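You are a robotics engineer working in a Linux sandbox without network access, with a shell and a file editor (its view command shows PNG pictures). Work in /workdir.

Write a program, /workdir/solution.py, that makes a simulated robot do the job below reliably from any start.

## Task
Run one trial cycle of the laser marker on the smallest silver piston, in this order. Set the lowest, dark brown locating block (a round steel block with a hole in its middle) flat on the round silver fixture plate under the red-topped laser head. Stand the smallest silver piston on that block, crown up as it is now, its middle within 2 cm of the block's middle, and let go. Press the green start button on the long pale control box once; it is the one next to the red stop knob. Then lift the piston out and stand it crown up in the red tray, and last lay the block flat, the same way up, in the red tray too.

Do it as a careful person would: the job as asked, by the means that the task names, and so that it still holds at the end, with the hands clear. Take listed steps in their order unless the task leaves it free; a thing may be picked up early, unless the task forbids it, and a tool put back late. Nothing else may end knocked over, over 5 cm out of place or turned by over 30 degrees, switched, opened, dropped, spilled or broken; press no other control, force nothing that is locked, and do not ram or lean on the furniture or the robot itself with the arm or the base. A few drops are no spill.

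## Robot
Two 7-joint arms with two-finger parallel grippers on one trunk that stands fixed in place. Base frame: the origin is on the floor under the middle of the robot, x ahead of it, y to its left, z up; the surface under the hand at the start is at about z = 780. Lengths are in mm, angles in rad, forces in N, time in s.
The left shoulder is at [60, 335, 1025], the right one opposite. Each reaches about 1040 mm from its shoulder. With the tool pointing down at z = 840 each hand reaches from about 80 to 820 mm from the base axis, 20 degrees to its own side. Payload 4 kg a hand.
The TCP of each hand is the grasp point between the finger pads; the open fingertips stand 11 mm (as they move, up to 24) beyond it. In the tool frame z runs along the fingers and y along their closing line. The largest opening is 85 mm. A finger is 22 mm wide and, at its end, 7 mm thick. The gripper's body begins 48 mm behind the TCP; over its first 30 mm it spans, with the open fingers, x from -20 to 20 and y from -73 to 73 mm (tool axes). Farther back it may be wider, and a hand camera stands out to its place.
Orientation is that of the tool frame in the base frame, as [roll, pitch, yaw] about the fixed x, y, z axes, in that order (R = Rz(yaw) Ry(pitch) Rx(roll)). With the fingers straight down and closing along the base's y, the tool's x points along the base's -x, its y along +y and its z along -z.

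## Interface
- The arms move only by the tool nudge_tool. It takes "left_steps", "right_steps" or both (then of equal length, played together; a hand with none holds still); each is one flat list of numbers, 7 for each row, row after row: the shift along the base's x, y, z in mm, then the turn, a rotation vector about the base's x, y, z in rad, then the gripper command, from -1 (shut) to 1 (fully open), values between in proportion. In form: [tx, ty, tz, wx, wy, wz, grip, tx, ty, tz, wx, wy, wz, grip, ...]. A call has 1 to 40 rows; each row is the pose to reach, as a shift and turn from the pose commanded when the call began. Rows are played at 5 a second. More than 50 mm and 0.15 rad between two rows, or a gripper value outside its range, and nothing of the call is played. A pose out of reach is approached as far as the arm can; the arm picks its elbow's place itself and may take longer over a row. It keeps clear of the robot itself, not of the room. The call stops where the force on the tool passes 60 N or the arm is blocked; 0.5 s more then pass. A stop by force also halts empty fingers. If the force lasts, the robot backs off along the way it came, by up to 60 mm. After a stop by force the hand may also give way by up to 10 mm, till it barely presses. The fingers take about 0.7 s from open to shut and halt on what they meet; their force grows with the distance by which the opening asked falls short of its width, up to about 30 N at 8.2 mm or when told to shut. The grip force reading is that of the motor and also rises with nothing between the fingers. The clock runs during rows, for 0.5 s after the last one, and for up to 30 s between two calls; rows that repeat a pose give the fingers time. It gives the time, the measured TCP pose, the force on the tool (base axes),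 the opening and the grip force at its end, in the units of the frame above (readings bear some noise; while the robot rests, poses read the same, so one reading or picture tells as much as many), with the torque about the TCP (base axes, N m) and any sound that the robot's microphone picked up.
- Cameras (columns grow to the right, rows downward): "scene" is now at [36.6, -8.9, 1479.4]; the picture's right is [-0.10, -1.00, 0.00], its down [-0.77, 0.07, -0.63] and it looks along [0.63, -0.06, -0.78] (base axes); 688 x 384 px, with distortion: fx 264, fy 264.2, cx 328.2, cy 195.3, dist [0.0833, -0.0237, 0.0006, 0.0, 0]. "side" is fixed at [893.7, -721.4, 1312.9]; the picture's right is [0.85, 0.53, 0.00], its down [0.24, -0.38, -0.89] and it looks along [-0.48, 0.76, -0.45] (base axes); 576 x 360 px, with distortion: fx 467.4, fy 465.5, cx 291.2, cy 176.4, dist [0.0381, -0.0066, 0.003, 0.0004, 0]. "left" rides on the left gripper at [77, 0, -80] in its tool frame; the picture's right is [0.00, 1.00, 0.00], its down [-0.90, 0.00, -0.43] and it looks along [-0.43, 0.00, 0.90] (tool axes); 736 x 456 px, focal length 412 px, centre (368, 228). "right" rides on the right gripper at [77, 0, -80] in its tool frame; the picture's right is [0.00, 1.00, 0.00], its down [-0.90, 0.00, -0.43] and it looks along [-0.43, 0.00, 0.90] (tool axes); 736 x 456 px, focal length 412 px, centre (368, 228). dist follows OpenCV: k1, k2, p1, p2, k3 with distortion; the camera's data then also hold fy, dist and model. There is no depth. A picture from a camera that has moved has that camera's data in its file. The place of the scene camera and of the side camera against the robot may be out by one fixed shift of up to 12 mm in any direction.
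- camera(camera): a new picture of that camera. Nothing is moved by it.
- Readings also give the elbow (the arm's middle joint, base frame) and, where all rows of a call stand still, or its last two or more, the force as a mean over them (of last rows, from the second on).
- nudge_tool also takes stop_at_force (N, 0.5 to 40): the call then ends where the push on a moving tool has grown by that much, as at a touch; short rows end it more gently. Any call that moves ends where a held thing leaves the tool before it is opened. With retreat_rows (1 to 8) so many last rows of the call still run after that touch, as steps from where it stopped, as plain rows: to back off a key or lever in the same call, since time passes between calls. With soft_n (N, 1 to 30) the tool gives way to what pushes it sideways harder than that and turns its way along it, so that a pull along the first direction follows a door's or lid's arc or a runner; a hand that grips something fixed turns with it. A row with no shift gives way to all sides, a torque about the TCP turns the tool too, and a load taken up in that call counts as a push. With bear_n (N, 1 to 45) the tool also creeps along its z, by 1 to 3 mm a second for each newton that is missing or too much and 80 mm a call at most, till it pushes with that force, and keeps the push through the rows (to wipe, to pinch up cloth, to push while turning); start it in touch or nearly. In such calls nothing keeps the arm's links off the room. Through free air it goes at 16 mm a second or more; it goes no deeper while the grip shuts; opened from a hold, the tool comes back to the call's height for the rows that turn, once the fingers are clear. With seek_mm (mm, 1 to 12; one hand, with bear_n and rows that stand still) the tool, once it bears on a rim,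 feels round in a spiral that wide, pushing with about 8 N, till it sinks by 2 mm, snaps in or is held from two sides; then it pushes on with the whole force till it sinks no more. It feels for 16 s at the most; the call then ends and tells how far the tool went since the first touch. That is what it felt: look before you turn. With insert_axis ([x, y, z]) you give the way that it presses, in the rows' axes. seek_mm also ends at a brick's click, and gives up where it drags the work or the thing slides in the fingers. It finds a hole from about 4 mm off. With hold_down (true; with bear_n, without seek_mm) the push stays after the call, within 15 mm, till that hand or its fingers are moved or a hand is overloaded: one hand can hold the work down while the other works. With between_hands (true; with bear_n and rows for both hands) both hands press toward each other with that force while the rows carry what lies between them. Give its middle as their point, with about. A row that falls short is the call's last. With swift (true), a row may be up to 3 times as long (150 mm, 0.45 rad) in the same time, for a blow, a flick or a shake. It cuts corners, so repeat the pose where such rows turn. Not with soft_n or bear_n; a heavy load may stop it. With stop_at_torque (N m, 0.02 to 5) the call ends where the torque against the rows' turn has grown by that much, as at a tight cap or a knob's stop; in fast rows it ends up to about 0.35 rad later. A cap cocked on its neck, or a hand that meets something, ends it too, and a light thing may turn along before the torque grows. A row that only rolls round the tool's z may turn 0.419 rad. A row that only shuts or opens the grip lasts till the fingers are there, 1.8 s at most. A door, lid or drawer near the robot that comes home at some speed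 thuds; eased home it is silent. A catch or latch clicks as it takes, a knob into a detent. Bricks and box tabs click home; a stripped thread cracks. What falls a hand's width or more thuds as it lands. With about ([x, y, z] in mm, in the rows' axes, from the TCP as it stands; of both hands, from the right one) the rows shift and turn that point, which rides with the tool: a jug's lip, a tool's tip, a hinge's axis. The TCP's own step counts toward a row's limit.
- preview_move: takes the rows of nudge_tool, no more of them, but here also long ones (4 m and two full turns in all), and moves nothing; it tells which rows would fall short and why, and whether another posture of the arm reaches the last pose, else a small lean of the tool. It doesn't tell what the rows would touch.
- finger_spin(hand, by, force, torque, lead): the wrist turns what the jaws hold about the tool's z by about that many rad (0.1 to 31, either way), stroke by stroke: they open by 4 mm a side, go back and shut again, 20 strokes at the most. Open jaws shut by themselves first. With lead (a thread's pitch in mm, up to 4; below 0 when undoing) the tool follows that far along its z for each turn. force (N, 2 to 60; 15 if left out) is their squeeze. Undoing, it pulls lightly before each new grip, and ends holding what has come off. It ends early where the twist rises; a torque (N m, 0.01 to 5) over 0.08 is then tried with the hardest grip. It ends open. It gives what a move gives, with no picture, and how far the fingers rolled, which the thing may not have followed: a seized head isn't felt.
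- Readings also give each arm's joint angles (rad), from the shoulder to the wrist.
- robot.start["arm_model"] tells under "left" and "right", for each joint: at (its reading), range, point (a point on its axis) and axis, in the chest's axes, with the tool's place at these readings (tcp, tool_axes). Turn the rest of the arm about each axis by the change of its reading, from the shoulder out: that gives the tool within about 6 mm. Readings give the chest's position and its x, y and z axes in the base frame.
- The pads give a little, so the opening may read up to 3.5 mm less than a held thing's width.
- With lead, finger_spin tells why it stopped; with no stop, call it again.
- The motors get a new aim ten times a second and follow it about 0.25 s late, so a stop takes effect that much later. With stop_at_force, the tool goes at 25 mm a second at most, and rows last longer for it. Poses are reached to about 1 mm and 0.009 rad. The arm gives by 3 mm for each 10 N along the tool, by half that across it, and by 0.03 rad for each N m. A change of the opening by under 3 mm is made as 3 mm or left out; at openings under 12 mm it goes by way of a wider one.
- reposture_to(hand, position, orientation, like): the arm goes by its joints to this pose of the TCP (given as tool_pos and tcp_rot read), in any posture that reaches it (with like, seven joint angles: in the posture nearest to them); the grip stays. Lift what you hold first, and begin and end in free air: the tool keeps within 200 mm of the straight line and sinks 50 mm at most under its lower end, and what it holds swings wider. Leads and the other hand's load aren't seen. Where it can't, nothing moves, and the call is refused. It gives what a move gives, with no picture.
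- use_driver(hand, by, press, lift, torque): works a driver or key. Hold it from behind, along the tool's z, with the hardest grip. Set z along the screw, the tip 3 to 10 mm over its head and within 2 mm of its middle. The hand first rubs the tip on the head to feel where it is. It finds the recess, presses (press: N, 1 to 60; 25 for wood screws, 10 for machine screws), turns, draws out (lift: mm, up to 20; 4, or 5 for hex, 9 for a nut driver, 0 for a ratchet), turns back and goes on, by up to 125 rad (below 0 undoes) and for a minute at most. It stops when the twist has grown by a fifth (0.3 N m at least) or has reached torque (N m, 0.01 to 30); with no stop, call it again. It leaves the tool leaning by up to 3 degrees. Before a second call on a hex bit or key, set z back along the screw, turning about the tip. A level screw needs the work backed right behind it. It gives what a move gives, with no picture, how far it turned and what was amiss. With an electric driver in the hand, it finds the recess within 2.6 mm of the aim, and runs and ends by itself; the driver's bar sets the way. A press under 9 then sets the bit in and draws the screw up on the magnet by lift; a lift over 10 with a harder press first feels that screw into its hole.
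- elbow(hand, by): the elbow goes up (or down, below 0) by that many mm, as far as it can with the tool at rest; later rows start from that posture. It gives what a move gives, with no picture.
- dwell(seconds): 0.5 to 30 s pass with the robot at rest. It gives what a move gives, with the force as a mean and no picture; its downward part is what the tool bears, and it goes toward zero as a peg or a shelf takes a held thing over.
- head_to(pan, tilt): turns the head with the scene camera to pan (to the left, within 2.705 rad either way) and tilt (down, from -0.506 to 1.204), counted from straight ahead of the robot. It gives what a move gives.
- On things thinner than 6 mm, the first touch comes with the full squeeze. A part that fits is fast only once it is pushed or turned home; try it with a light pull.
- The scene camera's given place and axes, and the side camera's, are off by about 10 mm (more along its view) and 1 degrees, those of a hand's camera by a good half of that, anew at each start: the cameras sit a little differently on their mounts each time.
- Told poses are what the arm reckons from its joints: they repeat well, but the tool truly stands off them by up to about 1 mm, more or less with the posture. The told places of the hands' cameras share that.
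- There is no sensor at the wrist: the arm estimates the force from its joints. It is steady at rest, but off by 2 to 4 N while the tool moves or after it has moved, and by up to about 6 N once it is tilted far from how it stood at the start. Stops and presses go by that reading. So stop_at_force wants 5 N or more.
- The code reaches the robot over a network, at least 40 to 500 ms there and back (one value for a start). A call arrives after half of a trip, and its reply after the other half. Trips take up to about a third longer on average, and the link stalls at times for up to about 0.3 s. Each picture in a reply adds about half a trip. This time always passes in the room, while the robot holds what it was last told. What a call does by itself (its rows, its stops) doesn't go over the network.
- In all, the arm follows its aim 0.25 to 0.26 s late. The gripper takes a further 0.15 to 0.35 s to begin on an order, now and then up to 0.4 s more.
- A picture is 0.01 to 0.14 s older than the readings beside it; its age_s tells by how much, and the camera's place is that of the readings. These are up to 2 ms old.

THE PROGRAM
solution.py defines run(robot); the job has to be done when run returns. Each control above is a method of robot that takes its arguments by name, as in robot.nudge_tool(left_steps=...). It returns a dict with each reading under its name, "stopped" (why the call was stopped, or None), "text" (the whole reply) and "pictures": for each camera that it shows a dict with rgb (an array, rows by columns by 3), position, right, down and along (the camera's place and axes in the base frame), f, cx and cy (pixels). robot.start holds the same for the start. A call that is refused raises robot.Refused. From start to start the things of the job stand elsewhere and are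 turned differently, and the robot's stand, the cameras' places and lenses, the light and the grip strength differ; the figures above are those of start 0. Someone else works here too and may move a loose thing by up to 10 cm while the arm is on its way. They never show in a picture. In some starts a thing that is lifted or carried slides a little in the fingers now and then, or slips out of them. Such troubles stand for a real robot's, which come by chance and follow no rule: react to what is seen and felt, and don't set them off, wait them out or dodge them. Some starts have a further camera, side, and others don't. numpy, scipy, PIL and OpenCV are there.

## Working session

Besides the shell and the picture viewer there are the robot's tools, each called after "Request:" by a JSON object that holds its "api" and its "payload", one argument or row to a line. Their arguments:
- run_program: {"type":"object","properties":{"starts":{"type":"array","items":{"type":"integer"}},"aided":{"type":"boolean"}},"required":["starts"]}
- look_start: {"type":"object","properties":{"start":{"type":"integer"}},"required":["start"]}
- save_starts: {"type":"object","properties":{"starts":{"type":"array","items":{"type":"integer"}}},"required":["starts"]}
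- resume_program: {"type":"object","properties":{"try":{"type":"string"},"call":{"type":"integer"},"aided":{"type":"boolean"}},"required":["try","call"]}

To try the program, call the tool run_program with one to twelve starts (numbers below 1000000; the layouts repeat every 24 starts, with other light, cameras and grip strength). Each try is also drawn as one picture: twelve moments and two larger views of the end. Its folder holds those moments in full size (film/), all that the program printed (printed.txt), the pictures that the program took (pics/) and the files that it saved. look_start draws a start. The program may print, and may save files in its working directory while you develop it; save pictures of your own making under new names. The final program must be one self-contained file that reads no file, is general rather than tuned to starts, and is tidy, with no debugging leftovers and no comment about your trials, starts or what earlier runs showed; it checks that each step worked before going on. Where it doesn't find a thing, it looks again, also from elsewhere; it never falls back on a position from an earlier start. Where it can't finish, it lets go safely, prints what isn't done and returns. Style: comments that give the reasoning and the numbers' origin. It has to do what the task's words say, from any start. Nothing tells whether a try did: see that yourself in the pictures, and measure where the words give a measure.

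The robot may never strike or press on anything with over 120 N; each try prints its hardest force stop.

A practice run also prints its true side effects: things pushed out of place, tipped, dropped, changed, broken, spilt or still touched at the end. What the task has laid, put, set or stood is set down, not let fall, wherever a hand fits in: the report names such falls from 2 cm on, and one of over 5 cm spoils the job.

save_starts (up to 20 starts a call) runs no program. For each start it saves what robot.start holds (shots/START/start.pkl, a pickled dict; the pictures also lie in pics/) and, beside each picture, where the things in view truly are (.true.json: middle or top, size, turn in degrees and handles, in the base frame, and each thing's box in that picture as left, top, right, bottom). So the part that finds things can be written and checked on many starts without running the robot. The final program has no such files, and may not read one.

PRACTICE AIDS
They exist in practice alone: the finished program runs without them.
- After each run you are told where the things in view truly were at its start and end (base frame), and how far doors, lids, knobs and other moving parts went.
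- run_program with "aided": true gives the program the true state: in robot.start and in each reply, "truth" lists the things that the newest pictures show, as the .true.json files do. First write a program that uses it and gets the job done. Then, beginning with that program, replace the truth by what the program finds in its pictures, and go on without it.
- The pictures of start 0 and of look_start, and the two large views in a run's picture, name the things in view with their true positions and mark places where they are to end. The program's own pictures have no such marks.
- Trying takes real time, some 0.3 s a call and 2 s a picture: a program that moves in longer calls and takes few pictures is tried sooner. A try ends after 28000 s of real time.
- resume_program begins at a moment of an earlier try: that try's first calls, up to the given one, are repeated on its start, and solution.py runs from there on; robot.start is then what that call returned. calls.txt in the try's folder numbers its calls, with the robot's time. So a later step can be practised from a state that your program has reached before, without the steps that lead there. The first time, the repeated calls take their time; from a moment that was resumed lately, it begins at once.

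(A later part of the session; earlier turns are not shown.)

Request:
{"api": "resume_program", "payload": {
  "try": "006_start3",
  "call": 133
}}

```text
start 3: the program ran to its end; ended at 489 s after 175 calls; force stops 0; side effects: reject tray was pushed out of place; picture: runs/007_start3/film.png
truly, at the start (base frame, mm): low dark locating block middle [300.0, 151.0, 797.0], turned -31.0 degrees; marking fixture top [741.0, 256.0, 781.0], turned -90.0 degrees; small silver piston middle [418.0, 146.0, 804.0], turned -37.0 degrees; green start button middle [538.0, -325.0, 826.0], slid to -0.0 (shut 0.0, open 2.0); reject tray top [387.0, -233.0, 784.0], turned 146.0 degrees; red reject tray middle [387.0, -233.0, 802.0], turned 146.0 degrees; red stop knob middle [538.0, -391.0, 852.0], slid to 0.0 (shut 0.0, open 7.0); extractor switch middle [535.0, -458.0, 834.0], turned to 40.0 degrees (shut -40.0, open 40.0); dark piston middle [657.0, -87.0, 822.0], turned 28.0 degrees; dark piston middle [684.0, 34.0, 822.0], turned -75.0 degrees; grade dial middle [535.0, -522.0, 834.0], turned to -45.0 degrees (shut -45.0, open 45.0); computer mouse middle [685.0, -350.0, 802.0], turned -78.0 degrees
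truly, at the end (base frame, mm): low dark locating block middle [274.0, -362.0, 801.0], turned 35.0 degrees; marking fixture top [741.0, 256.0, 781.0], turned -90.0 degrees; small silver piston middle [344.0, -417.0, 808.0], turned -42.0 degrees; green start button middle [538.0, -325.0, 826.0], slid to -0.0 (shut 0.0, open 2.0); reject tray top [313.0, -393.0, 784.0], turned 140.0 degrees; red reject tray middle [313.0, -393.0, 802.0], turned 140.0 degrees; red stop knob middle [538.0, -391.0, 852.0], slid to 0.0 (shut 0.0, open 7.0); extractor switch middle [535.0, -458.0, 834.0], turned to 40.0 degrees (shut -40.0, open 40.0); grade dial middle [535.0, -522.0, 834.0], turned to -45.0 degrees (shut -45.0, open 45.0); blue reset button middle [538.0, -581.0, 826.0], slid to -0.0 (shut 0.0, open 2.0); small cleaning brush middle [640.0, -550.0, 797.0], turned -90.0 degrees; computer mouse middle [685.0, -350.0, 802.0], turned -78.0 degrees; rubber stamp middle [630.0, -641.0, 819.0], turned -90.0 degrees; blue mouse mat middle [725.0, -307.0, 781.0], turned -78.0 degrees
truly, parts that move: green start button slides from 0 (shut) to 2 (open) mm: -0 at the start, -0 to -0 on the way, -0 at the end; red stop knob slides from 0 (shut) to 7 (open) mm: 0 at the start, 0 to 0 on the way, 0 at the end; extractor switch turns from -40 (shut) to 40 (open) degrees: 40 at the start, 40 to 40 on the way, 40 at the end; grade dial turns from -45 (shut) to 45 (open) degrees: -45 at the start, -45 to -45 on the way, -45 at the end; blue reset button slides from 0 (shut) to 2 (open) mm: -0 at the start, -0 to -0 on the way, -0 at the end; laser head slides from 0 (shut) to 60 (open) mm: -0 at the start, -0 to -0 on the way, -0 at the end; power button slides from 0 (shut) to 2 (open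) mm: -0 at the start, -0 to -0 on the way, -0 at the end; bench scale tare button slides from 0 (shut) to 2 (open) mm: -0 at the start, -0 to -0 on the way, -0 at the end
[]
```

```bash
cd /workdir && grep -vE "^(look|spot )" runs/007_start3/dev.txt | sed -E 's/stopped in row ([0-9]+).*(got|asked)/STOP\1/' | cut -c1-150 | head -90
```

```text
play   -> True @[483.4, 7.0, 897.2] h-0.94 t212.4 w85.2 F[-0.5, -0.2, -0.2] q[0.22, 0.48, -0.39, 2.07, -1.06, 0.08, 1.46]   
play   -> True @[465.2, 31.7, 939.6] h-0.94 t213.4 w85.2 F[0.2, 0.7, -0.4] q[0.27, 0.32, -0.24, 2.11, -0.96, 0.24, 1.35]   
spot_fallen_piston ['V']  -> [[446.6, 53.0, 808.1], 3.73] 
play   -> True @[429.4, 77.1, 940.3] h-0.94 t215.3 w85.2 F[-0.6, -0.4, 0.8] q[0.08, 0.23, -0.36, 2.25, -1.09, 0.25, 1.54]   
spot_fallen_piston ['V']  -> [[445.0, 56.0, 808.1], 3.73] 
reposture [[439.2, 52.1, 920.1], -2.55, -0.5]  -> None @[439.2, 52.5, 920.3] h-2.55 t222.9 w85.2 F[-0.6, -0.4, 1.0] q[0.52, 0.6, -0.65, 1.75, 0.93, 1.
play   -> True @[439.2, 51.7, 864.9] h-2.55 t224.1 w85.2 F[-0.7, 0.5, 1.0] q[0.56, 0.68, -0.59, 1.82, 1.03, 1.08, 0.82]   
play   -> True @[439.1, 52.1, 809.5] h-2.56 t226.9 w85.2 F[-1.2, 1.0, 1.6] q[0.6, 0.78, -0.53, 1.85, 1.12, 1.0, 0.71]   
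jaws [0]  -> None @[439.2, 52.2, 810.0] h-2.56 t229.0 w55.2 F[-1.4, 0.9, 1.7] q[0.6, 0.78, -0.53, 1.85, 1.12, 1.0, 0.71]   
play   -> True @[439.0, 52.3, 872.7] h-2.55 t230.8 w55.2 F[-1.7, -1.0, -1.7] q[0.55, 0.67, -0.61, 1.81, 1.02, 1.1, 0.84]   
free_place ['piston', 1.0]  -> [[411.0, 56.0], -1.31] 
play   -> True @[410.9, 57.0, 871.2] h-1.31 t234.0 w55.2 F[-2.2, -1.3, -2.3] q[0.28, 0.6, -0.57, 1.76, 0.39, 0.9, 0.29]   
play   -> True @[411.6, 54.5, 839.9] h-1.31 t236.6 w55.2 F[0.6, 1.9, -4.4] q[-0.55, 1.09, -0.92, 2.37, 0.6, -0.37, 0.82]   
play   -> False @[411.2, 56.1, 813.0] h-1.31 t240.4 w55.2 F[0.7, 2.4, -3.4] q[-0.52, 1.15, -0.84, 2.37, 0.63, -0.42, 0.86] STOP17  
jaws [85.0]  -> None @[411.2, 55.7, 813.1] h-1.31 t242.0 w85.2 F[1.0, 2.5, -2.8] q[-0.52, 1.14, -0.84, 2.37, 0.62, -0.42, 0.86]   
play   -> True @[410.6, 55.3, 870.4] h-1.31 t243.6 w85.2 F[0.4, 0.5, -3.8] q[-0.61, 1.02, -1.01, 2.37, 0.6, -0.28, 0.75]   
play   -> True @[410.8, 55.8, 939.8] h-1.32 t244.8 w85.2 F[0.4, 2.2, -2.0] q[-0.75, 0.92, -1.28, 2.33, 0.56, -0.07, 0.63]   
reposture [[395.1, 81.4, 940.0], -1.0]  -> None @[395.2, 81.4, 940.0] h-1.00 t248.8 w85.2 F[0.7, 2.4, -1.2] q[-0.46, 0.3, -1.0, 2.31, -0.5, 0.13, 1.04
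stand_up [[445.0, 56.0, 808.1], 3.73]  -> None 
play   -> True @[395.2, 81.4, 939.8] h-1.00 t249.6 w85.2 F[0.5, 2.2, -1.3] q[-0.46, 0.3, -1.0, 2.31, -0.5, 0.13, 1.04]   
find ['piston']  -> [411.7, 54.2, 827.2] 
play   -> True @[403.5, 67.2, 877.7] h-1.04 t251.2 w85.2 F[0.3, -0.8, 0.7] q[-0.27, 0.55, -0.9, 2.36, -0.52, -0.14, 1.15]   
play   -> True @[412.6, 54.6, 854.7] h-1.04 t252.4 w85.2 F[-1.5, 0.5, 0.4] q[-0.19, 0.63, -0.85, 2.34, -0.51, -0.23, 1.15]   
play   -> True @[411.3, 54.3, 810.7] h-1.04 t254.8 w85.2 F[-0.5, 1.7, 1.5] q[-0.16, 0.8, -0.82, 2.36, -0.43, -0.39, 1.16]   
jaws [51.0]  -> None @[411.4, 54.8, 810.2] h-1.05 t257.1 w55.5 F[-0.2, 1.5, 0.1] q[-0.17, 0.81, -0.83, 2.37, -0.42, -0.4, 1.16]   
pick ['piston']  -> True 
tray_slot ['piston', 66.2]  -> [[420.2, -255.4, 784.0], -1.95] 
!! play  Slipped 
jaws [85.0]  -> None @[411.8, 54.0, 864.1] h-1.05 t259.8 w85.2 F[-1.5, 0.6, -0.3] q[-0.2, 0.6, -0.85, 2.34, -0.48, -0.19, 1.12]   
play   -> True @[411.3, 54.3, 870.3] h-1.05 t260.6 w85.2 F[-2.6, 1.4, 0.2] q[-0.21, 0.58, -0.85, 2.33, -0.48, -0.16, 1.12]   
transfer ['piston', 'tray']  -> None 
play   -> True @[411.6, 54.3, 896.7] h-1.04 t261.6 w85.2 F[-0.6, 1.1, -1.7] q[-0.23, 0.48, -0.84, 2.29, -0.51, -0.03, 1.1]   
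play   -> True @[396.3, 80.2, 939.7] h-1.05 t262.6 w85.2 F[-0.2, 0.8, -1.2] q[-0.48, 0.32, -1.01, 2.29, -0.51, 0.16, 1.1]   
find ['piston']  -> [406.1, 62.9, 827.3] 
play   -> True @[399.7, 76.0, 877.2] h-1.12 t264.1 w85.2 F[-1.2, 0.7, -1.9] q[-0.36, 0.56, -0.92, 2.34, -0.41, -0.06, 1.17]   
play   -> True @[406.7, 63.7, 856.2] h-1.13 t265.3 w85.2 F[0.3, 1.1, -0.5] q[-0.27, 0.64, -0.87, 2.34, -0.4, -0.16, 1.17]   
play   -> True @[405.4, 62.5, 810.1] h-1.13 t267.7 w85.2 F[0.0, 1.0, 1.2] q[-0.23, 0.82, -0.85, 2.37, -0.39, -0.34, 1.23]   
jaws [51.0]  -> None @[406.5, 62.7, 810.5] h-1.12 t269.4 w55.5 F[0.4, 1.4, 1.4] q[-0.23, 0.81, -0.84, 2.36, -0.39, -0.32, 1.23]   
pick ['piston']  -> True 
tray_slot ['piston', 66.2]  -> [[420.2, -255.4, 784.0], -1.95] 
play   -> True @[405.9, 62.9, 874.0] h-1.12 t271.2 w55.5 F[-0.9, 1.5, -2.3] q[-0.29, 0.58, -0.88, 2.32, -0.44, -0.08, 1.18]   
!! play  Slipped 
jaws [85.0]  -> None @[415.5, -162.4, 873.4] h-1.70 t274.7 w84.8 F[-0.5, 2.5, -1.4] q[0.34, 0.79, -0.57, 1.65, -0.3, 0.45, 1.25]   
play   -> True @[415.5, -162.4, 873.4] h-1.70 t275.5 w84.8 F[-0.5, 2.3, -1.4] q[0.34, 0.79, -0.57, 1.65, -0.3, 0.45, 1.25]   
transfer ['piston', 'tray']  -> None 
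play   -> True @[416.2, -162.0, 897.1] h-1.71 t276.5 w84.8 F[0.3, 1.1, -0.9] q[0.34, 0.74, -0.57, 1.63, -0.3, 0.5, 1.23]   
play   -> True @[418.8, -133.1, 940.3] h-1.70 t277.5 w84.8 F[0.7, 1.1, -0.7] q[0.26, 0.65, -0.6, 1.64, -0.31, 0.6, 1.23]   
spot_fallen_piston ['V']  -> [[386.5, -123.6, 808.1], 4.12] 
play   -> True @[390.8, -93.9, 939.5] h-1.70 t279.1 w84.8 F[0.5, 0.9, -1.4] q[0.14, 0.58, -0.68, 1.8, -0.35, 0.55, 1.3]   
spot_fallen_piston ['V']  -> [[377.7, -117.0, 808.1], 4.06] 
play   -> True @[377.7, -116.8, 864.5] h-2.13 t281.1 w84.8 F[0.7, 0.2, -0.6] q[0.21, 0.87, -0.7, 1.59, -0.16, 0.74, 1.56]   
play   -> True @[377.6, -116.9, 810.6] h-2.13 t283.9 w84.8 F[-0.3, 1.6, -2.0] q[0.22, 0.97, -0.69, 1.62, -0.13, 0.63, 1.6]   
jaws [0]  -> None @[377.8, -117.0, 811.0] h-2.13 t285.5 w55.5 F[-0.3, 1.8, -1.4] q[0.22, 0.96, -0.67, 1.62, -0.16, 0.63, 1.62]   
play   -> True @[378.1, -117.8, 872.1] h-2.13 t287.3 w55.5 F[0.2, -0.8, -2.6] q[0.21, 0.85, -0.7, 1.58, -0.18, 0.75, 1.56]   
free_place ['piston', 0.63]  -> [[471.0, -44.0], -0.74] 
play   -> True @[470.7, -42.7, 871.1] h-0.74 t290.7 w55.5 F[0.5, 0.6, -1.7] q[0.56, 0.54, -0.23, 2.07, -0.81, -0.14, 0.86]   
play   -> True @[471.4, -44.1, 840.1] h-0.75 t291.9 w55.5 F[0.7, 1.7, -1.2] q[0.48, 0.63, -0.35, 2.08, -0.78, -0.25, 0.87]   
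play   -> False @[471.2, -44.8, 814.2] h-0.75 t295.9 w55.5 F[-1.3, 2.1, 0.3] q[0.45, 0.71, -0.4, 2.09, -0.71, -0.34, 0.82] STOP17  
jaws [85.0]  -> None @[471.2, -44.8, 814.2] h-0.75 t297.5 w85.2 F[-0.4, 2.2, 0.3] q[0.45, 0.71, -0.4, 2.09, -0.71, -0.34, 0.82]   
play   -> True @[470.5, -45.1, 870.1] h-0.75 t299.1 w85.2 F[0.1, 1.9, 0.2] q[0.55, 0.55, -0.26, 2.08, -0.83, -0.16, 0.88]   
stand_up [[377.7, -117.0, 808.1], 4.06]  -> None 
play   -> True @[470.8, -44.3, 896.8] h-0.74 t300.3 w85.2 F[-0.5, 0.7, 0.1] q[0.73, 0.46, -0.0, 2.05, -0.91, 0.01, 0.92]   
play   -> True @[448.7, -25.0, 940.5] h-0.74 t301.5 w85.2 F[-0.3, -0.7, -2.1] q[0.98, 0.33, 0.31, 2.09, -0.83, 0.16, 0.81]   
spot_fallen_piston ['V']  -> [[476.9, -45.9, 808.1], 5.56] 
reposture [[482.1, -50.5, 920.1], -0.72, -0.3]  -> None @[482.6, -50.1, 920.3] h-0.72 t307.7 w85.2 F[-2.3, -1.5, -0.4] q[0.78, 0.97, 0.18, 0.75, -0.13
play   -> True @[481.9, -50.8, 865.1] h-0.72 t308.7 w85.2 F[0.2, -0.4, -1.1] q[0.79, 1.02, 0.17, 0.82, -0.13, 1.61, 0.06]   
play   -> True @[481.9, -50.2, 809.7] h-0.72 t311.4 w85.2 F[-1.3, -0.3, 0.0] q[0.79, 1.07, 0.16, 0.91, -0.13, 1.47, 0.06]   
jaws [0]  -> None @[481.8, -50.3, 810.1] h-0.72 t313.6 w55.5 F[-1.9, -0.5, 0.5] q[0.79, 1.06, 0.16, 0.91, -0.13, 1.47, 0.06]   
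play   -> True @[482.7, -50.6, 872.1] h-0.72 t315.3 w55.5 F[-0.3, 0.1, -1.5] q[0.78, 1.01, 0.16, 0.82, -0.12, 1.62, 0.06]   
free_place ['piston', 1.0]  -> [[471.0, -44.0], -0.74] 
play   -> True @[470.1, -43.7, 871.9] h-0.74 t316.7 w55.5 F[-0.4, 0.9, -2.5] q[0.82, 0.73, 0.14, 1.36, -0.11, 1.06, 0.09]   
play   -> True @[471.2, -44.5, 839.6] h-0.74 t319.5 w55.5 F[-1.9, 1.6, -1.0] q[0.61, 0.8, -0.16, 2.36, -0.05, -1.02, 0.14]   
play   -> False @[471.8, -44.4, 819.0] h-0.74 t322.9 w55.5 F[-1.1, 1.6, 0.5] q[0.61, 0.87, -0.16, 2.35, -0.04, -1.08, 0.14] STOP14  
jaws [85.0]  -> None @[471.6, -44.3, 818.7] h-0.74 t324.5 w85.2 F[-1.0, 1.3, -0.2] q[0.61, 0.87, -0.16, 2.35, -0.04, -1.08, 0.14]   
play   -> True @[471.5, -44.4, 870.2] h-0.75 t326.1 w85.2 F[-0.9, 0.4, 0.5] q[0.61, 0.7, -0.17, 2.36, -0.08, -0.91, 0.14]   
play   -> True @[470.5, -43.8, 939.9] h-0.73 t327.3 w85.2 F[-1.1, 1.3, -3.3] q[0.58, 0.47, -0.19, 2.32, -0.09, -0.64, 0.13]   
reposture [[449.7, -24.1, 940.0], -0.74]  -> None @[450.0, -24.4, 940.2] h-0.74 t330.2 w85.2 F[-0.5, 2.7, -0.5] q[0.72, 0.32, -0.01, 2.08, -0.05, 0.1,
stand_up [[476.9, -45.9, 808.1], 5.56]  -> None 
play   -> True @[449.2, -23.4, 940.1] h-0.74 t331.0 w85.2 F[-1.0, 3.0, -0.8] q[0.72, 0.32, -0.01, 2.09, -0.05, 0.1, 0.06]   
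find ['piston']  -> [471.1, -45.1, 826.1] 
play   -> True @[460.8, -34.4, 876.0] h-0.76 t332.5 w85.2 F[-0.6, 0.3, 1.1] q[0.7, 0.49, -0.04, 2.1, -0.04, -0.08, 0.07]   
play   -> True @[470.9, -45.8, 854.5] h-0.77 t333.7 w85.2 F[-0.7, 1.4, 1.3] q[0.68, 0.56, -0.06, 2.08, -0.02, -0.13, 0.08]   
play   -> True @[471.6, -44.6, 810.5] h-0.77 t336.1 w85.2 F[0.8, 1.3, -0.3] q[0.68, 0.67, -0.05, 2.1, 0.02, -0.26, 0.04]   
jaws [51.0]  -> None @[471.4, -44.6, 810.5] h-0.77 t338.4 w55.5 F[0.1, 1.7, -1.1] q[0.68, 0.68, -0.06, 2.11, 0.03, -0.27, 0.03]   
pick ['piston']  -> True 
tray_slot ['piston', 66.2]  -> [[420.2, -255.4, 784.0], -1.95] 
play   -> True @[471.1, -45.1, 874.2] h-0.77 t340.2 w55.5 F[0.3, 1.6, -2.6] q[0.7, 0.52, -0.03, 2.06, 0.0, -0.07, 0.04]   
play   -> True @[419.4, -255.6, 874.0] h-1.95 t343.0 w55.5 F[-0.9, 2.6, -2.9] q[0.35, 1.12, -1.0, 1.2, 0.41, 0.81, 0.9]   
tray_still_there ['V', [387.0, -233.0, 2.5], ['piston', [419.4, -255.6, 891.0]]]  -> False 
play   -> True @[420.2, -255.4, 896.1] h-1.94 t344.1 w55.5 F[-0.3, 1.5, -5.5] q[0.35, 1.09, -1.0, 1.19, 0.4, 0.83, 0.88]   
```

View /workdir/runs/007_start3/film.png

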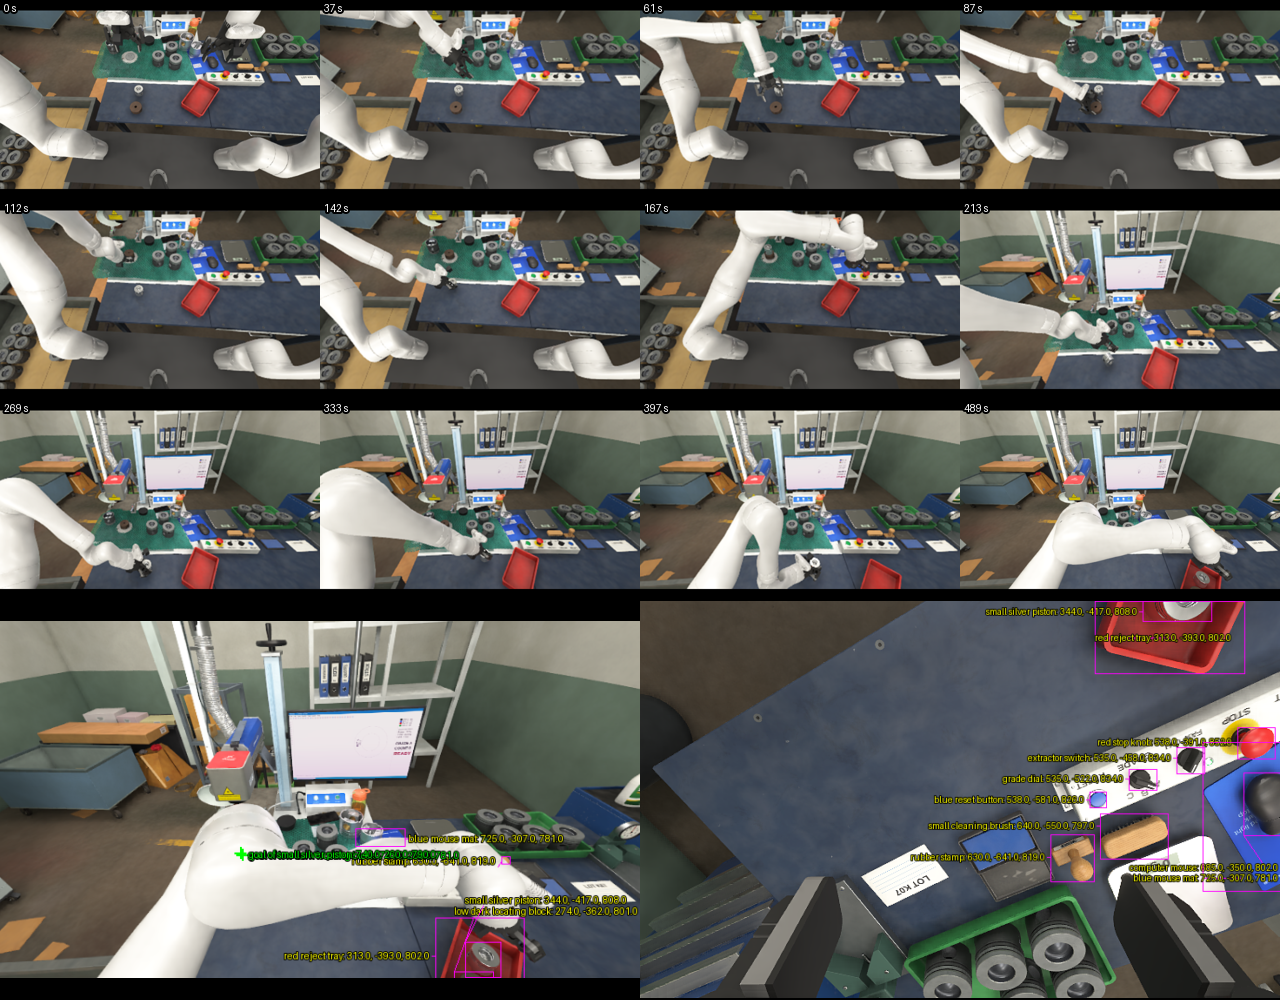

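```bash
cd /workdir && wc -l main.py && sed -n 1,420p main.py
```

```text
1041 main.py
"""One trial cycle of the laser marker: block on the plate, piston on the block,
start button, piston into the tray, block into the tray.

The left arm does everything and finds everything with its own camera. The laser
head leaves no room for an upright hand, so the hand always leans by TILT, camera
on top. That also puts the camera almost straight above the grasp point, and a
hand pose is just a position and a heading (the way the fingers point, seen from
above). Lengths are in mm, angles in rad, forces in N, all in the base frame.
"""
from dataclasses import dataclass

import cv2
import numpy as np
from scipy.optimize import least_squares
from scipy.signal import fftconvolve
from scipy.spatial.transform import Rotation


@dataclass(frozen=True)
class Disc:
    """A thing whose top is a circle, with its catalogue-like measures."""
    name: str
    radius: float
    inner: float          # radius of the hole, bowl or boss in its middle
    usual_top: float      # height at which to look for its top first
    least_score: float    # how clearly it must show (see spot)
    height: float = 0.0
    grip: float = 0.0     # height of the grasp point over its foot
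    shut_to: float = 0.0  # the opening asked for in gripping it


BENCH = 780.0
# Both are gripped high, so that the finger links stay above the tray's rim. The steel
# block (10 N) gets the full grip; the light piston only 5 less than its width.
BLOCK = Disc('block', 36.0, 7.0, BENCH + 34, 0.40, height=34.0, grip=28.0)
PISTON = Disc('piston', 28.1, 15.8, BENCH + 48, 0.42, height=48.0, grip=31.0, shut_to=51.0)
PLATE = Disc('fixture plate', 37.3, 11.7, BENCH + 7, 0.20)    # grey on white: faint
BUTTON = Disc('start button', 15.0, 0.0, BENCH + 50, 0.40)

TRAY_HALF = np.array([113.7, 68.4])    # outside of the rim
TRAY_CORNER = 13.5
TRAY_WALL = 9.0                        # from the outside of the rim to the floor's edge
TRAY_FLOOR = BENCH + 4
TRAY_RIM = BENCH + 45

TILT = 0.63
SHOULDER = np.array([60.0, 335.0, 1025.0])
WRIST = 309.5                          # from the grasp point back to the wrist's middle
FULL_OPENING = 85.0

# The lens hangs 269 over the plate and the leaning hand rises 185 over its grasp
# point. The head's housing reaches 65 toward the robot and the hand 45 ahead.
HEADROOM = BENCH + 92
HEAD_FRONT = 130.0
CARRY_FOOT = TRAY_RIM + 18             # clears the rim even after a slide in the fingers
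HOVER = BENCH + 160                    # the camera then sees about 350 by 230 of the bench

# Poses (x, y, z, heading) whose pictures overlap and cover the bench within reach.
LOOKOUTS = [(520, 310, 990, 0.0), (585, 310, 990, 0.0), (400, 470, 1010, -1.5),
            (410, 270, 1010, -1.6), (410, 60, 1020, -1.5), (420, -130, 1030, -1.3),
            (380, -260, 1010, -1.3)]
# Other angles on the same bench, for what glare or the fingers have hidden.
SPARE_LOOKOUTS = [(590, 180, 980, 0.0), (590, 440, 980, 0.0), (480, 20, 1000, -0.6),
                  (480, -220, 1000, -0.8), (260, -330, 990, -1.5), (270, -40, 990, -1.7),
                  (280, 190, 970, -2.2), (300, 420, 970, -1.9), (460, 560, 990, -0.6)]


class Unfinished(Exception):
    """The job cannot go on."""


class Slipped(Exception):
    """What was held has left the fingers."""


def direction(heading):
    return np.array([np.cos(heading), np.sin(heading)])


def at(xy, z):
    return np.array([xy[0], xy[1], z], float)


def apart(a, b):
    """Distance seen from above."""
    return float(np.hypot(a[0] - b[0], a[1] - b[1]))


# ---------------------------------------------------------------- seeing

class View:
    """A hand camera picture; mount is the camera's shift and turn from its told place."""

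    def __init__(self, picture, mount):
        self.picture = picture
        axes = np.array([picture['right'], picture['down'], picture['along']], float)
        self.place = np.array(picture['position'], float) + mount[:3] @ axes
        self.axes = Rotation.from_rotvec(mount[3:]).as_matrix().T @ axes
        self.focal, self.centre = picture['f'], np.array([picture['cx'], picture['cy']])
        self.rgb = picture['rgb']
        self.size = np.array(self.rgb.shape[1::-1])

    def pixels(self, xy, z):
        points = np.concatenate([xy, np.full((*xy.shape[:-1], 1), z)], axis=-1)
        local = (points - self.place) @ self.axes.T
        return local[..., :2] / np.maximum(local[..., 2:], 1e-3) * self.focal + self.centre

    def on_level(self, uv, z):
        """Where the rays through these pixels meet the level z."""
        rays = (uv - self.centre) / self.focal @ self.axes[:2] + self.axes[2]
        return self.place[:2] + rays[..., :2] * (z - self.place[2]) / rays[..., 2:]

    def sample(self, xy, z, blur=0.7):
        """Colours at a 2-D array of places on the level z, and which of them are in view."""
        uv = self.pixels(xy, z).astype(np.float32)
        image = cv2.GaussianBlur(self.rgb.astype(np.float32), (0, 0), blur)
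        colour = cv2.remap(image, uv, None, cv2.INTER_LINEAR, borderMode=cv2.BORDER_REPLICATE)
        return colour, ((uv > 1) & (uv < self.size - 2)).all(axis=-1)

    def plan(self, z, cell):
        """The picture redrawn as a map of the level z, where circles are true circles."""
        corners = self.on_level(np.array([(0, 0), (1, 0), (0, 1), (1, 1)]) * self.size, z)
        spans = zip(corners.min(axis=0), corners.max(axis=0))
        grid = np.dstack(np.meshgrid(*(np.arange(low, high, cell) for low, high in spans)))
        pixels_per_cell = cell * self.focal / (self.place[2] - z)
        return (grid, *self.sample(grid, z, max(0.7, pixels_per_cell / 2)))

    def band(self, centre, z, inner, outer):
        """The colours between two circles."""
        radii = np.linspace(inner, outer, 6)
        colour, seen = self.sample(centre + radii[None, :, None] * SPOKES[:, None, :], z)
        return colour[seen] + 1 if seen.any() else np.ones((1, 3))


SPOKES = direction(np.linspace(0, 2 * np.pi, 96, endpoint=False)).T


def round_shapes(view, disc, z):
    """Places where the edges run like the disc's two concentric circles.

    Only an edge's direction counts (doubled, as a complex number), not its sign or
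    strength: the piston's crown is a mirror and shows anything from black to white.
    """
    cell = disc.radius / 22
    grid, colour, seen = view.plan(z, cell)
    root = np.sqrt(colour)
    slope = cv2.Sobel(root, -1, 1, 0) + 1j * cv2.Sobel(root, -1, 0, 1)
    edge = seen * (slope ** 2).sum(axis=2) / ((np.abs(slope) ** 2).sum(axis=2) + 4.0)  # 4: grain
    offset = np.arange(-32, 33)[None, :] + 1j * np.arange(-32, 33)[:, None]

    def ringness(radius):
        ring = np.exp(-((np.abs(offset) - radius / cell) / 0.8) ** 2)
        ring /= ring.sum()
        match = fftconvolve(edge, ring * np.exp(-2j * np.angle(offset)), 'same').real
        # A third of a circle may lie outside the picture without loss.
        return np.maximum(match, 0) / np.maximum(fftconvolve(seen, ring, 'same'), 0.65)

    scales = np.linspace(0.84, 1.16, 9)    # covers a wrong level and the mount's error
    scores = [np.sqrt(ringness(s * disc.radius) * ringness(s * (disc.inner or disc.radius)))
              for s in scales]
    score, best = np.max(scores, axis=0).astype(np.float32), np.argmax(scores, axis=0)
    peaks = np.argwhere((score >= cv2.dilate(score, np.ones((15, 15)))) & (score > 0.4))
    return [(grid[p], scales[best[p]] * disc.radius, score[p]) for p in map(tuple, peaks)]


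def fit_circle(view, centre, radius, z):
    """Fit to the sharpest edge along each spoke; also tells the share of spokes that agree."""
    for window in (2.5, 1.2):
        radii = radius + np.arange(-window, window + 0.01, 0.2)
        colour, seen = view.sample(centre + radii[None, :, None] * SPOKES[:, None, :], z)
        edge = np.linalg.norm(np.gradient(np.sqrt(colour), axis=1), axis=2).argmax(axis=1)
        seen = seen.all(axis=1)
        used = seen & (edge > 0) & (edge < len(radii) - 1)
        if used.sum() < 24:
            return centre, radius, 0.0
        terms = np.c_[SPOKES, np.ones(len(SPOKES))][used]
        offsets, change = radii[edge][used] - radius, np.zeros(3)
        for scale in (3, 2, 1, 1, 0.5, 0.5, 0.4, 0.4):    # stray spokes lose their say
            weight = 1 / (1 + ((offsets - terms @ change) / scale) ** 2)
            change = np.linalg.lstsq(terms * weight[:, None], offsets * weight, rcond=None)[0]
        centre, radius = centre + change[:2], radius + change[2]
    return centre, radius, (np.abs(offsets - terms @ change) < 0.6).sum() / max(seen.sum(), 60)


def is_red(colour):
    return colour[..., 0] > 1.55 * colour[..., 1:].max(axis=-1) + 8    # brown stays under 1.35


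def is_grey(colour):
    return colour.max(axis=-1) < 1.3 * colour.min(axis=-1)             # leaves room for a cast


def colours_fit(view, disc, centre, radius, z):
    face = view.band(centre, z, radius * disc.inner / disc.radius + 3, radius - 3)
    surround = view.band(centre, z, radius + 5, radius + 14)
    around = np.median(surround, axis=0)
    red, green, blue = middle = np.median(face, axis=0)
    if disc is BLOCK:
        return 1.06 * green < red < 1.5 * green and red > 1.05 * blue
    if disc is PISTON:
        # The bowl of a large piston is as big as this crown, but lies in a pale ring.
        in_pale_ring = (is_grey(surround) & (surround.mean(axis=1) > middle.mean())).mean() > 0.7
        return is_grey(face).mean() > 0.7 and np.percentile(face, 85) > 90 and not in_pale_ring
    if disc is PLATE:
        return is_grey(middle) and is_grey(around) and around.mean() >= middle.mean() > 80
    beside_stop_knob = is_red(view.band(centre, z, 50, 95)).mean() > 0.02
    return green > 1.25 * max(red, blue) and is_grey(around) and beside_stop_knob


def spot(view, disc, z, near=None):
    """The middle of the disc's top, looked for about the level z, or None.

    The true level follows from how large the circle appears. With near, only a
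    circle within 15 of that place counts, and it may be a fainter one.
    """
    found, least = None, disc.least_score * (1.0 if near is None else 0.6)
    for centre, radius, score in round_shapes(view, disc, z):
        centre, radius, share = fit_circle(view, centre, radius, z)
        top = view.place + (at(centre, z) - view.place) * disc.radius / radius
        if (score * share > least and (near is None or apart(top, near) < 15)
                and colours_fit(view, disc, centre, radius, z)):
            found, least = top, score * share
    return found


def spot_standing(view, disc):
    """Like spot, at any level where the disc can stand."""
    top = spot(view, disc, disc.usual_top)
    if top is None and disc is PISTON:
        top = spot(view, disc, PLATE.usual_top + BLOCK.height + disc.height)
    return top if top is not None and top[2] > disc.usual_top - 30 else None    # not on the floor


def spot_fallen_piston(view):
    """The middle of a piston lying on its side and the heading of its crown, or None.

    It is known by its ring grooves: three thin dark lines, 4.9 apart, on grey. The
    middle one is 12.4 from the crown and 11.6 from the piston's middle.
    """
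    level, cell = BENCH + 2 * PISTON.radius - 4, 0.61    # the grooves are then 8 cells apart
    grid, colour, seen = view.plan(level, cell)
    light = np.where(seen & is_grey(colour), colour.mean(axis=2), 0).astype(np.float32)
    side = int(np.hypot(*light.shape))
    best = (0.0, None, None)
    for heading in np.arange(0, np.pi, np.pi / 48):
        to_plan = np.c_[direction(heading), direction(heading + np.pi / 2)]
        to_plan = np.c_[to_plan, np.array(light.shape[::-1]) / 2 - to_plan.sum(axis=1) * side / 2]
        turned = cv2.warpAffine(light, to_plan, (side, side), flags=cv2.INTER_LINEAR | cv2.WARP_INVERSE_MAP)
        lands = np.minimum(np.roll(turned, 4, axis=1), np.roll(turned, -4, axis=1))
        dark = np.clip((lands - turned) / (0.2 * lands + 10), -1, 1) * (lands > 60)
        line = cv2.blur(dark, (1, int(50 / cell)))
        score = np.minimum.reduce([np.roll(line, shift, axis=1) for shift in (-8, 0, 8)])
        if score.max() > best[0]:
            row, column = np.unravel_index(score.argmax(), score.shape)
            best = (score.max(), grid[0, 0] + cell * (to_plan @ (column, row, 1)), heading)
    score, groove, heading = best
    if score < 0.28 or is_grey(view.band(groove, level, 2, 11)).mean() < 0.8:
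        return None

    def step_at(along):
        places = (groove + np.array([along - 3, along + 3])[:, None, None] * direction(heading)
                  + np.linspace(-16, 16, 17)[None, :, None] * direction(heading + np.pi / 2))
        return np.abs(np.diff(np.sqrt(view.sample(places, level)[0]), axis=0)).mean()

    if step_at(12.4) + step_at(-35.6) < step_at(-12.4) + step_at(35.6):    # where the metal ends
        heading += np.pi
    return at(groove - 11.6 * direction(heading), BENCH + PISTON.radius), heading


def fit_mount(sightings, top):
    """The mount's error that makes all sightings of the resting block agree, and the misfit."""
    def misfit(unknown):
        errors = []
        for picture, outline in sightings:
            xy = View(picture, unknown[:6]).on_level(outline, BLOCK.usual_top)
            centre = xy.mean(axis=0)
            errors += [*(centre - unknown[6:]),
                       np.linalg.norm(xy - centre, axis=1).mean() - BLOCK.radius]
        # The last terms hold what the sightings leave open near zero.
        return np.r_[errors, unknown[:3] / 25, unknown[3:6] / 0.04]

    fit = least_squares(misfit, np.r_[np.zeros(6), top[:2]], x_scale=[1] * 3 + [0.003] * 3 + [1] * 2)
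    return fit.x[:6], np.abs(fit.fun[:-6]).max()


def in_tray_axes(xy, tray):
    """A tray is (x, y, heading of its long side)."""
    return (xy - tray[:2]) @ np.c_[direction(tray[2]), direction(tray[2] + np.pi / 2)]


def tray_gap(xy, tray):
    """Distance to the outside of the rim, negative within."""
    over = np.abs(in_tray_axes(xy, tray)) - (TRAY_HALF - TRAY_CORNER)
    return (np.linalg.norm(np.maximum(over, 0), axis=-1)
            + np.minimum(over.max(axis=-1), 0) - TRAY_CORNER)


def hidden(view, uv, load):
    """Which pixels the fingers (lower corners of the picture) or their load may cover."""
    covered = (uv[..., 1] > 270) & (np.abs(uv[..., 0] - view.centre[0]) > 100)
    if load is not None:
        disc, top = load
        covered |= np.linalg.norm(view.on_level(uv, top[2]) - top[:2], axis=-1) < disc.radius + 5
    return covered


def red_map(view, load, cell):
    """A map at the rim's level: its places, which are red, and which surely are not."""
    grid, colour, seen = view.plan(TRAY_RIM, cell)
    red = is_red(colour) & seen
    return grid, red, seen & ~red & ~hidden(view, view.pixels(grid, TRAY_RIM), load)


def spot_tray(view, load=None):
    """The tray's pose (or None), and whether enough of its outline showed to be sure of it."""
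    cell = 4.0
    grid, red, other = red_map(view, load, cell)
    if red.sum() * cell ** 2 < 5000:    # a sixth of the tray, thrice the stop knob
        return None, False
    local = np.dstack(np.meshgrid(*[np.arange(-33, 34) * cell] * 2))
    fits = []
    for heading in np.arange(0, np.pi, np.pi / 36):
        shape = tray_gap(local, np.array([0, 0, heading])) < 0
        score = fftconvolve(1.0 * red - other, shape, 'same')
        fits.append((score.max(), *grid.reshape(-1, 2)[score.argmax()], heading))
    tray = np.array(max(fits)[1:])

    mask = is_red(cv2.GaussianBlur(view.rgb, (0, 0), 1)).astype(np.uint8)
    contours = cv2.findContours(mask, cv2.RETR_EXTERNAL, cv2.CHAIN_APPROX_NONE)[0]
    uv = max(contours, key=cv2.contourArea)[::3, 0]
    uv = uv[((uv > 2) & (uv < view.size - 3)).all(axis=1) & ~hidden(view, uv, load)]
    if len(uv) < 30:
        return tray, False
    # From the side the outline takes in the outer wall, which draws in by 6 at its foot.
    levels = [(view.on_level(uv, TRAY_RIM - 45 * down), 6 * down) for down in (0, 0.5, 1)]

    def misfit(pose):
        return np.min([tray_gap(xy, pose) + inset for xy, inset in levels], axis=0)

    for scale in (6, 1.5):
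        tray = least_squares(misfit, tray, loss='cauchy', f_scale=scale, x_scale=(1, 1, 0.01)).x
    on_outline = np.abs(misfit(tray)) < 3
    local = in_tray_axes(levels[0][0][on_outline], tray)
    # Two sides alone could be either corner; three fix the pose.
    sides = [((sign * local[:, k] > TRAY_HALF[k] - 4)
              & (np.abs(local[:, 1 - k]) < TRAY_HALF[1 - k] - TRAY_CORNER)).sum() > 10
             for k in (0, 1) for sign in (-1, 1)]
    return tray, on_outline.mean() > 0.6 and sum(sides) >= 3


def tray_still_there(view, tray, load):
    """Whether what shows of the rim is red, and the bench just outside it is not."""
    grid, red, other = red_map(view, load, 2.0)
    gap = tray_gap(grid, tray)
    rim, outside = (gap > -9) & (gap < -3), (gap > 8) & (gap < 30)
    return ((red & rim).sum() > max(40, 3 * (other & rim).sum())
            and (red & outside).sum() < 0.1 * (other & outside).sum())


# ---------------------------------------------------------------- moving

def hand_axes(heading, tilt=TILT):
    """The tool's x, y and z as columns."""
    x = at(np.cos(tilt) * direction(heading), np.sin(tilt))
    z = at(np.sin(tilt) * direction(heading), -np.cos(tilt))
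    return np.c_[x, np.cross(z, x), z]


def bearing(place):
    return np.arctan2(place[1] - SHOULDER[1], place[0] - SHOULDER[0])


def unwrapped(heading, place):
    """The same heading, counted the way the wrist has to roll to it from straight out."""
    return bearing(place) + (heading - bearing(place) + np.pi) % (2 * np.pi) - np.pi


def hand_balls(opening):
    """The hand as balls (x, y, z, radius) in the tool frame."""
    half = opening / 2
    out = np.sqrt(57.5 ** 2 - (half - 5.7) ** 2) - 44.2    # the pads swing out as they close
    balls = [(77, 0, -85, 22), (0, 0, -135, 46), (0, 0, -190, 46)]    # camera, wrist
    for side in (-1, 1):
        balls += [(x, side * (half + 4), z + out, 5) for x in (-7, 7) for z in (7, -8, -22)]
        for x in (-14, 0, 14):                             # links and body
            balls += [(x, side * (half + 11), out - 34, 6), (x, side * (half + 25), out - 40, 6),
                      (x, side * (half / 2 + 46), -60, 6), (x, side * 66, -85, 6)]
        balls += [(-57, side * 12, z, 5) for z in (-83, -110)]    # box under the wrist
    return np.array(balls)


def clearance(place, axes, opening, obstacles):
    """The hand's least gap to obstacles, each a (distance seen from above, top level)."""
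    balls, least = hand_balls(opening), np.inf
    points = balls[:, :3] @ axes.T + place
    for distance, top in obstacles:
        beside, above = distance(points[:, :2]), points[:, 2] - top
        gap = np.where((beside > 0) & (above > 0), np.hypot(beside, above), np.maximum(beside, above))
        least = min(least, (gap - balls[:, 3]).min())
    return least


def wrist_reach(place, tilt):
    """How near to and how far from the shoulder, seen from above, the wrist may be.

    It has to be 290 to 712 from the shoulder (elbow folded, stretched), and 360 from
    where the 421 long upper arm would end if upright: there the shoulder flips over.
    """
    rise = place[2] + WRIST * np.cos(tilt) - SHOULDER[2]
    return (np.sqrt(max(290 ** 2 - rise ** 2, 360 ** 2 - (421 - rise) ** 2, 0)),
            np.sqrt(712 ** 2 - rise ** 2))


class Arm:
    """The left arm with its leaning hand."""

    def __init__(self, robot):
        self.robot = robot
        self.reply = robot.start
        self.tilt = TILT
```

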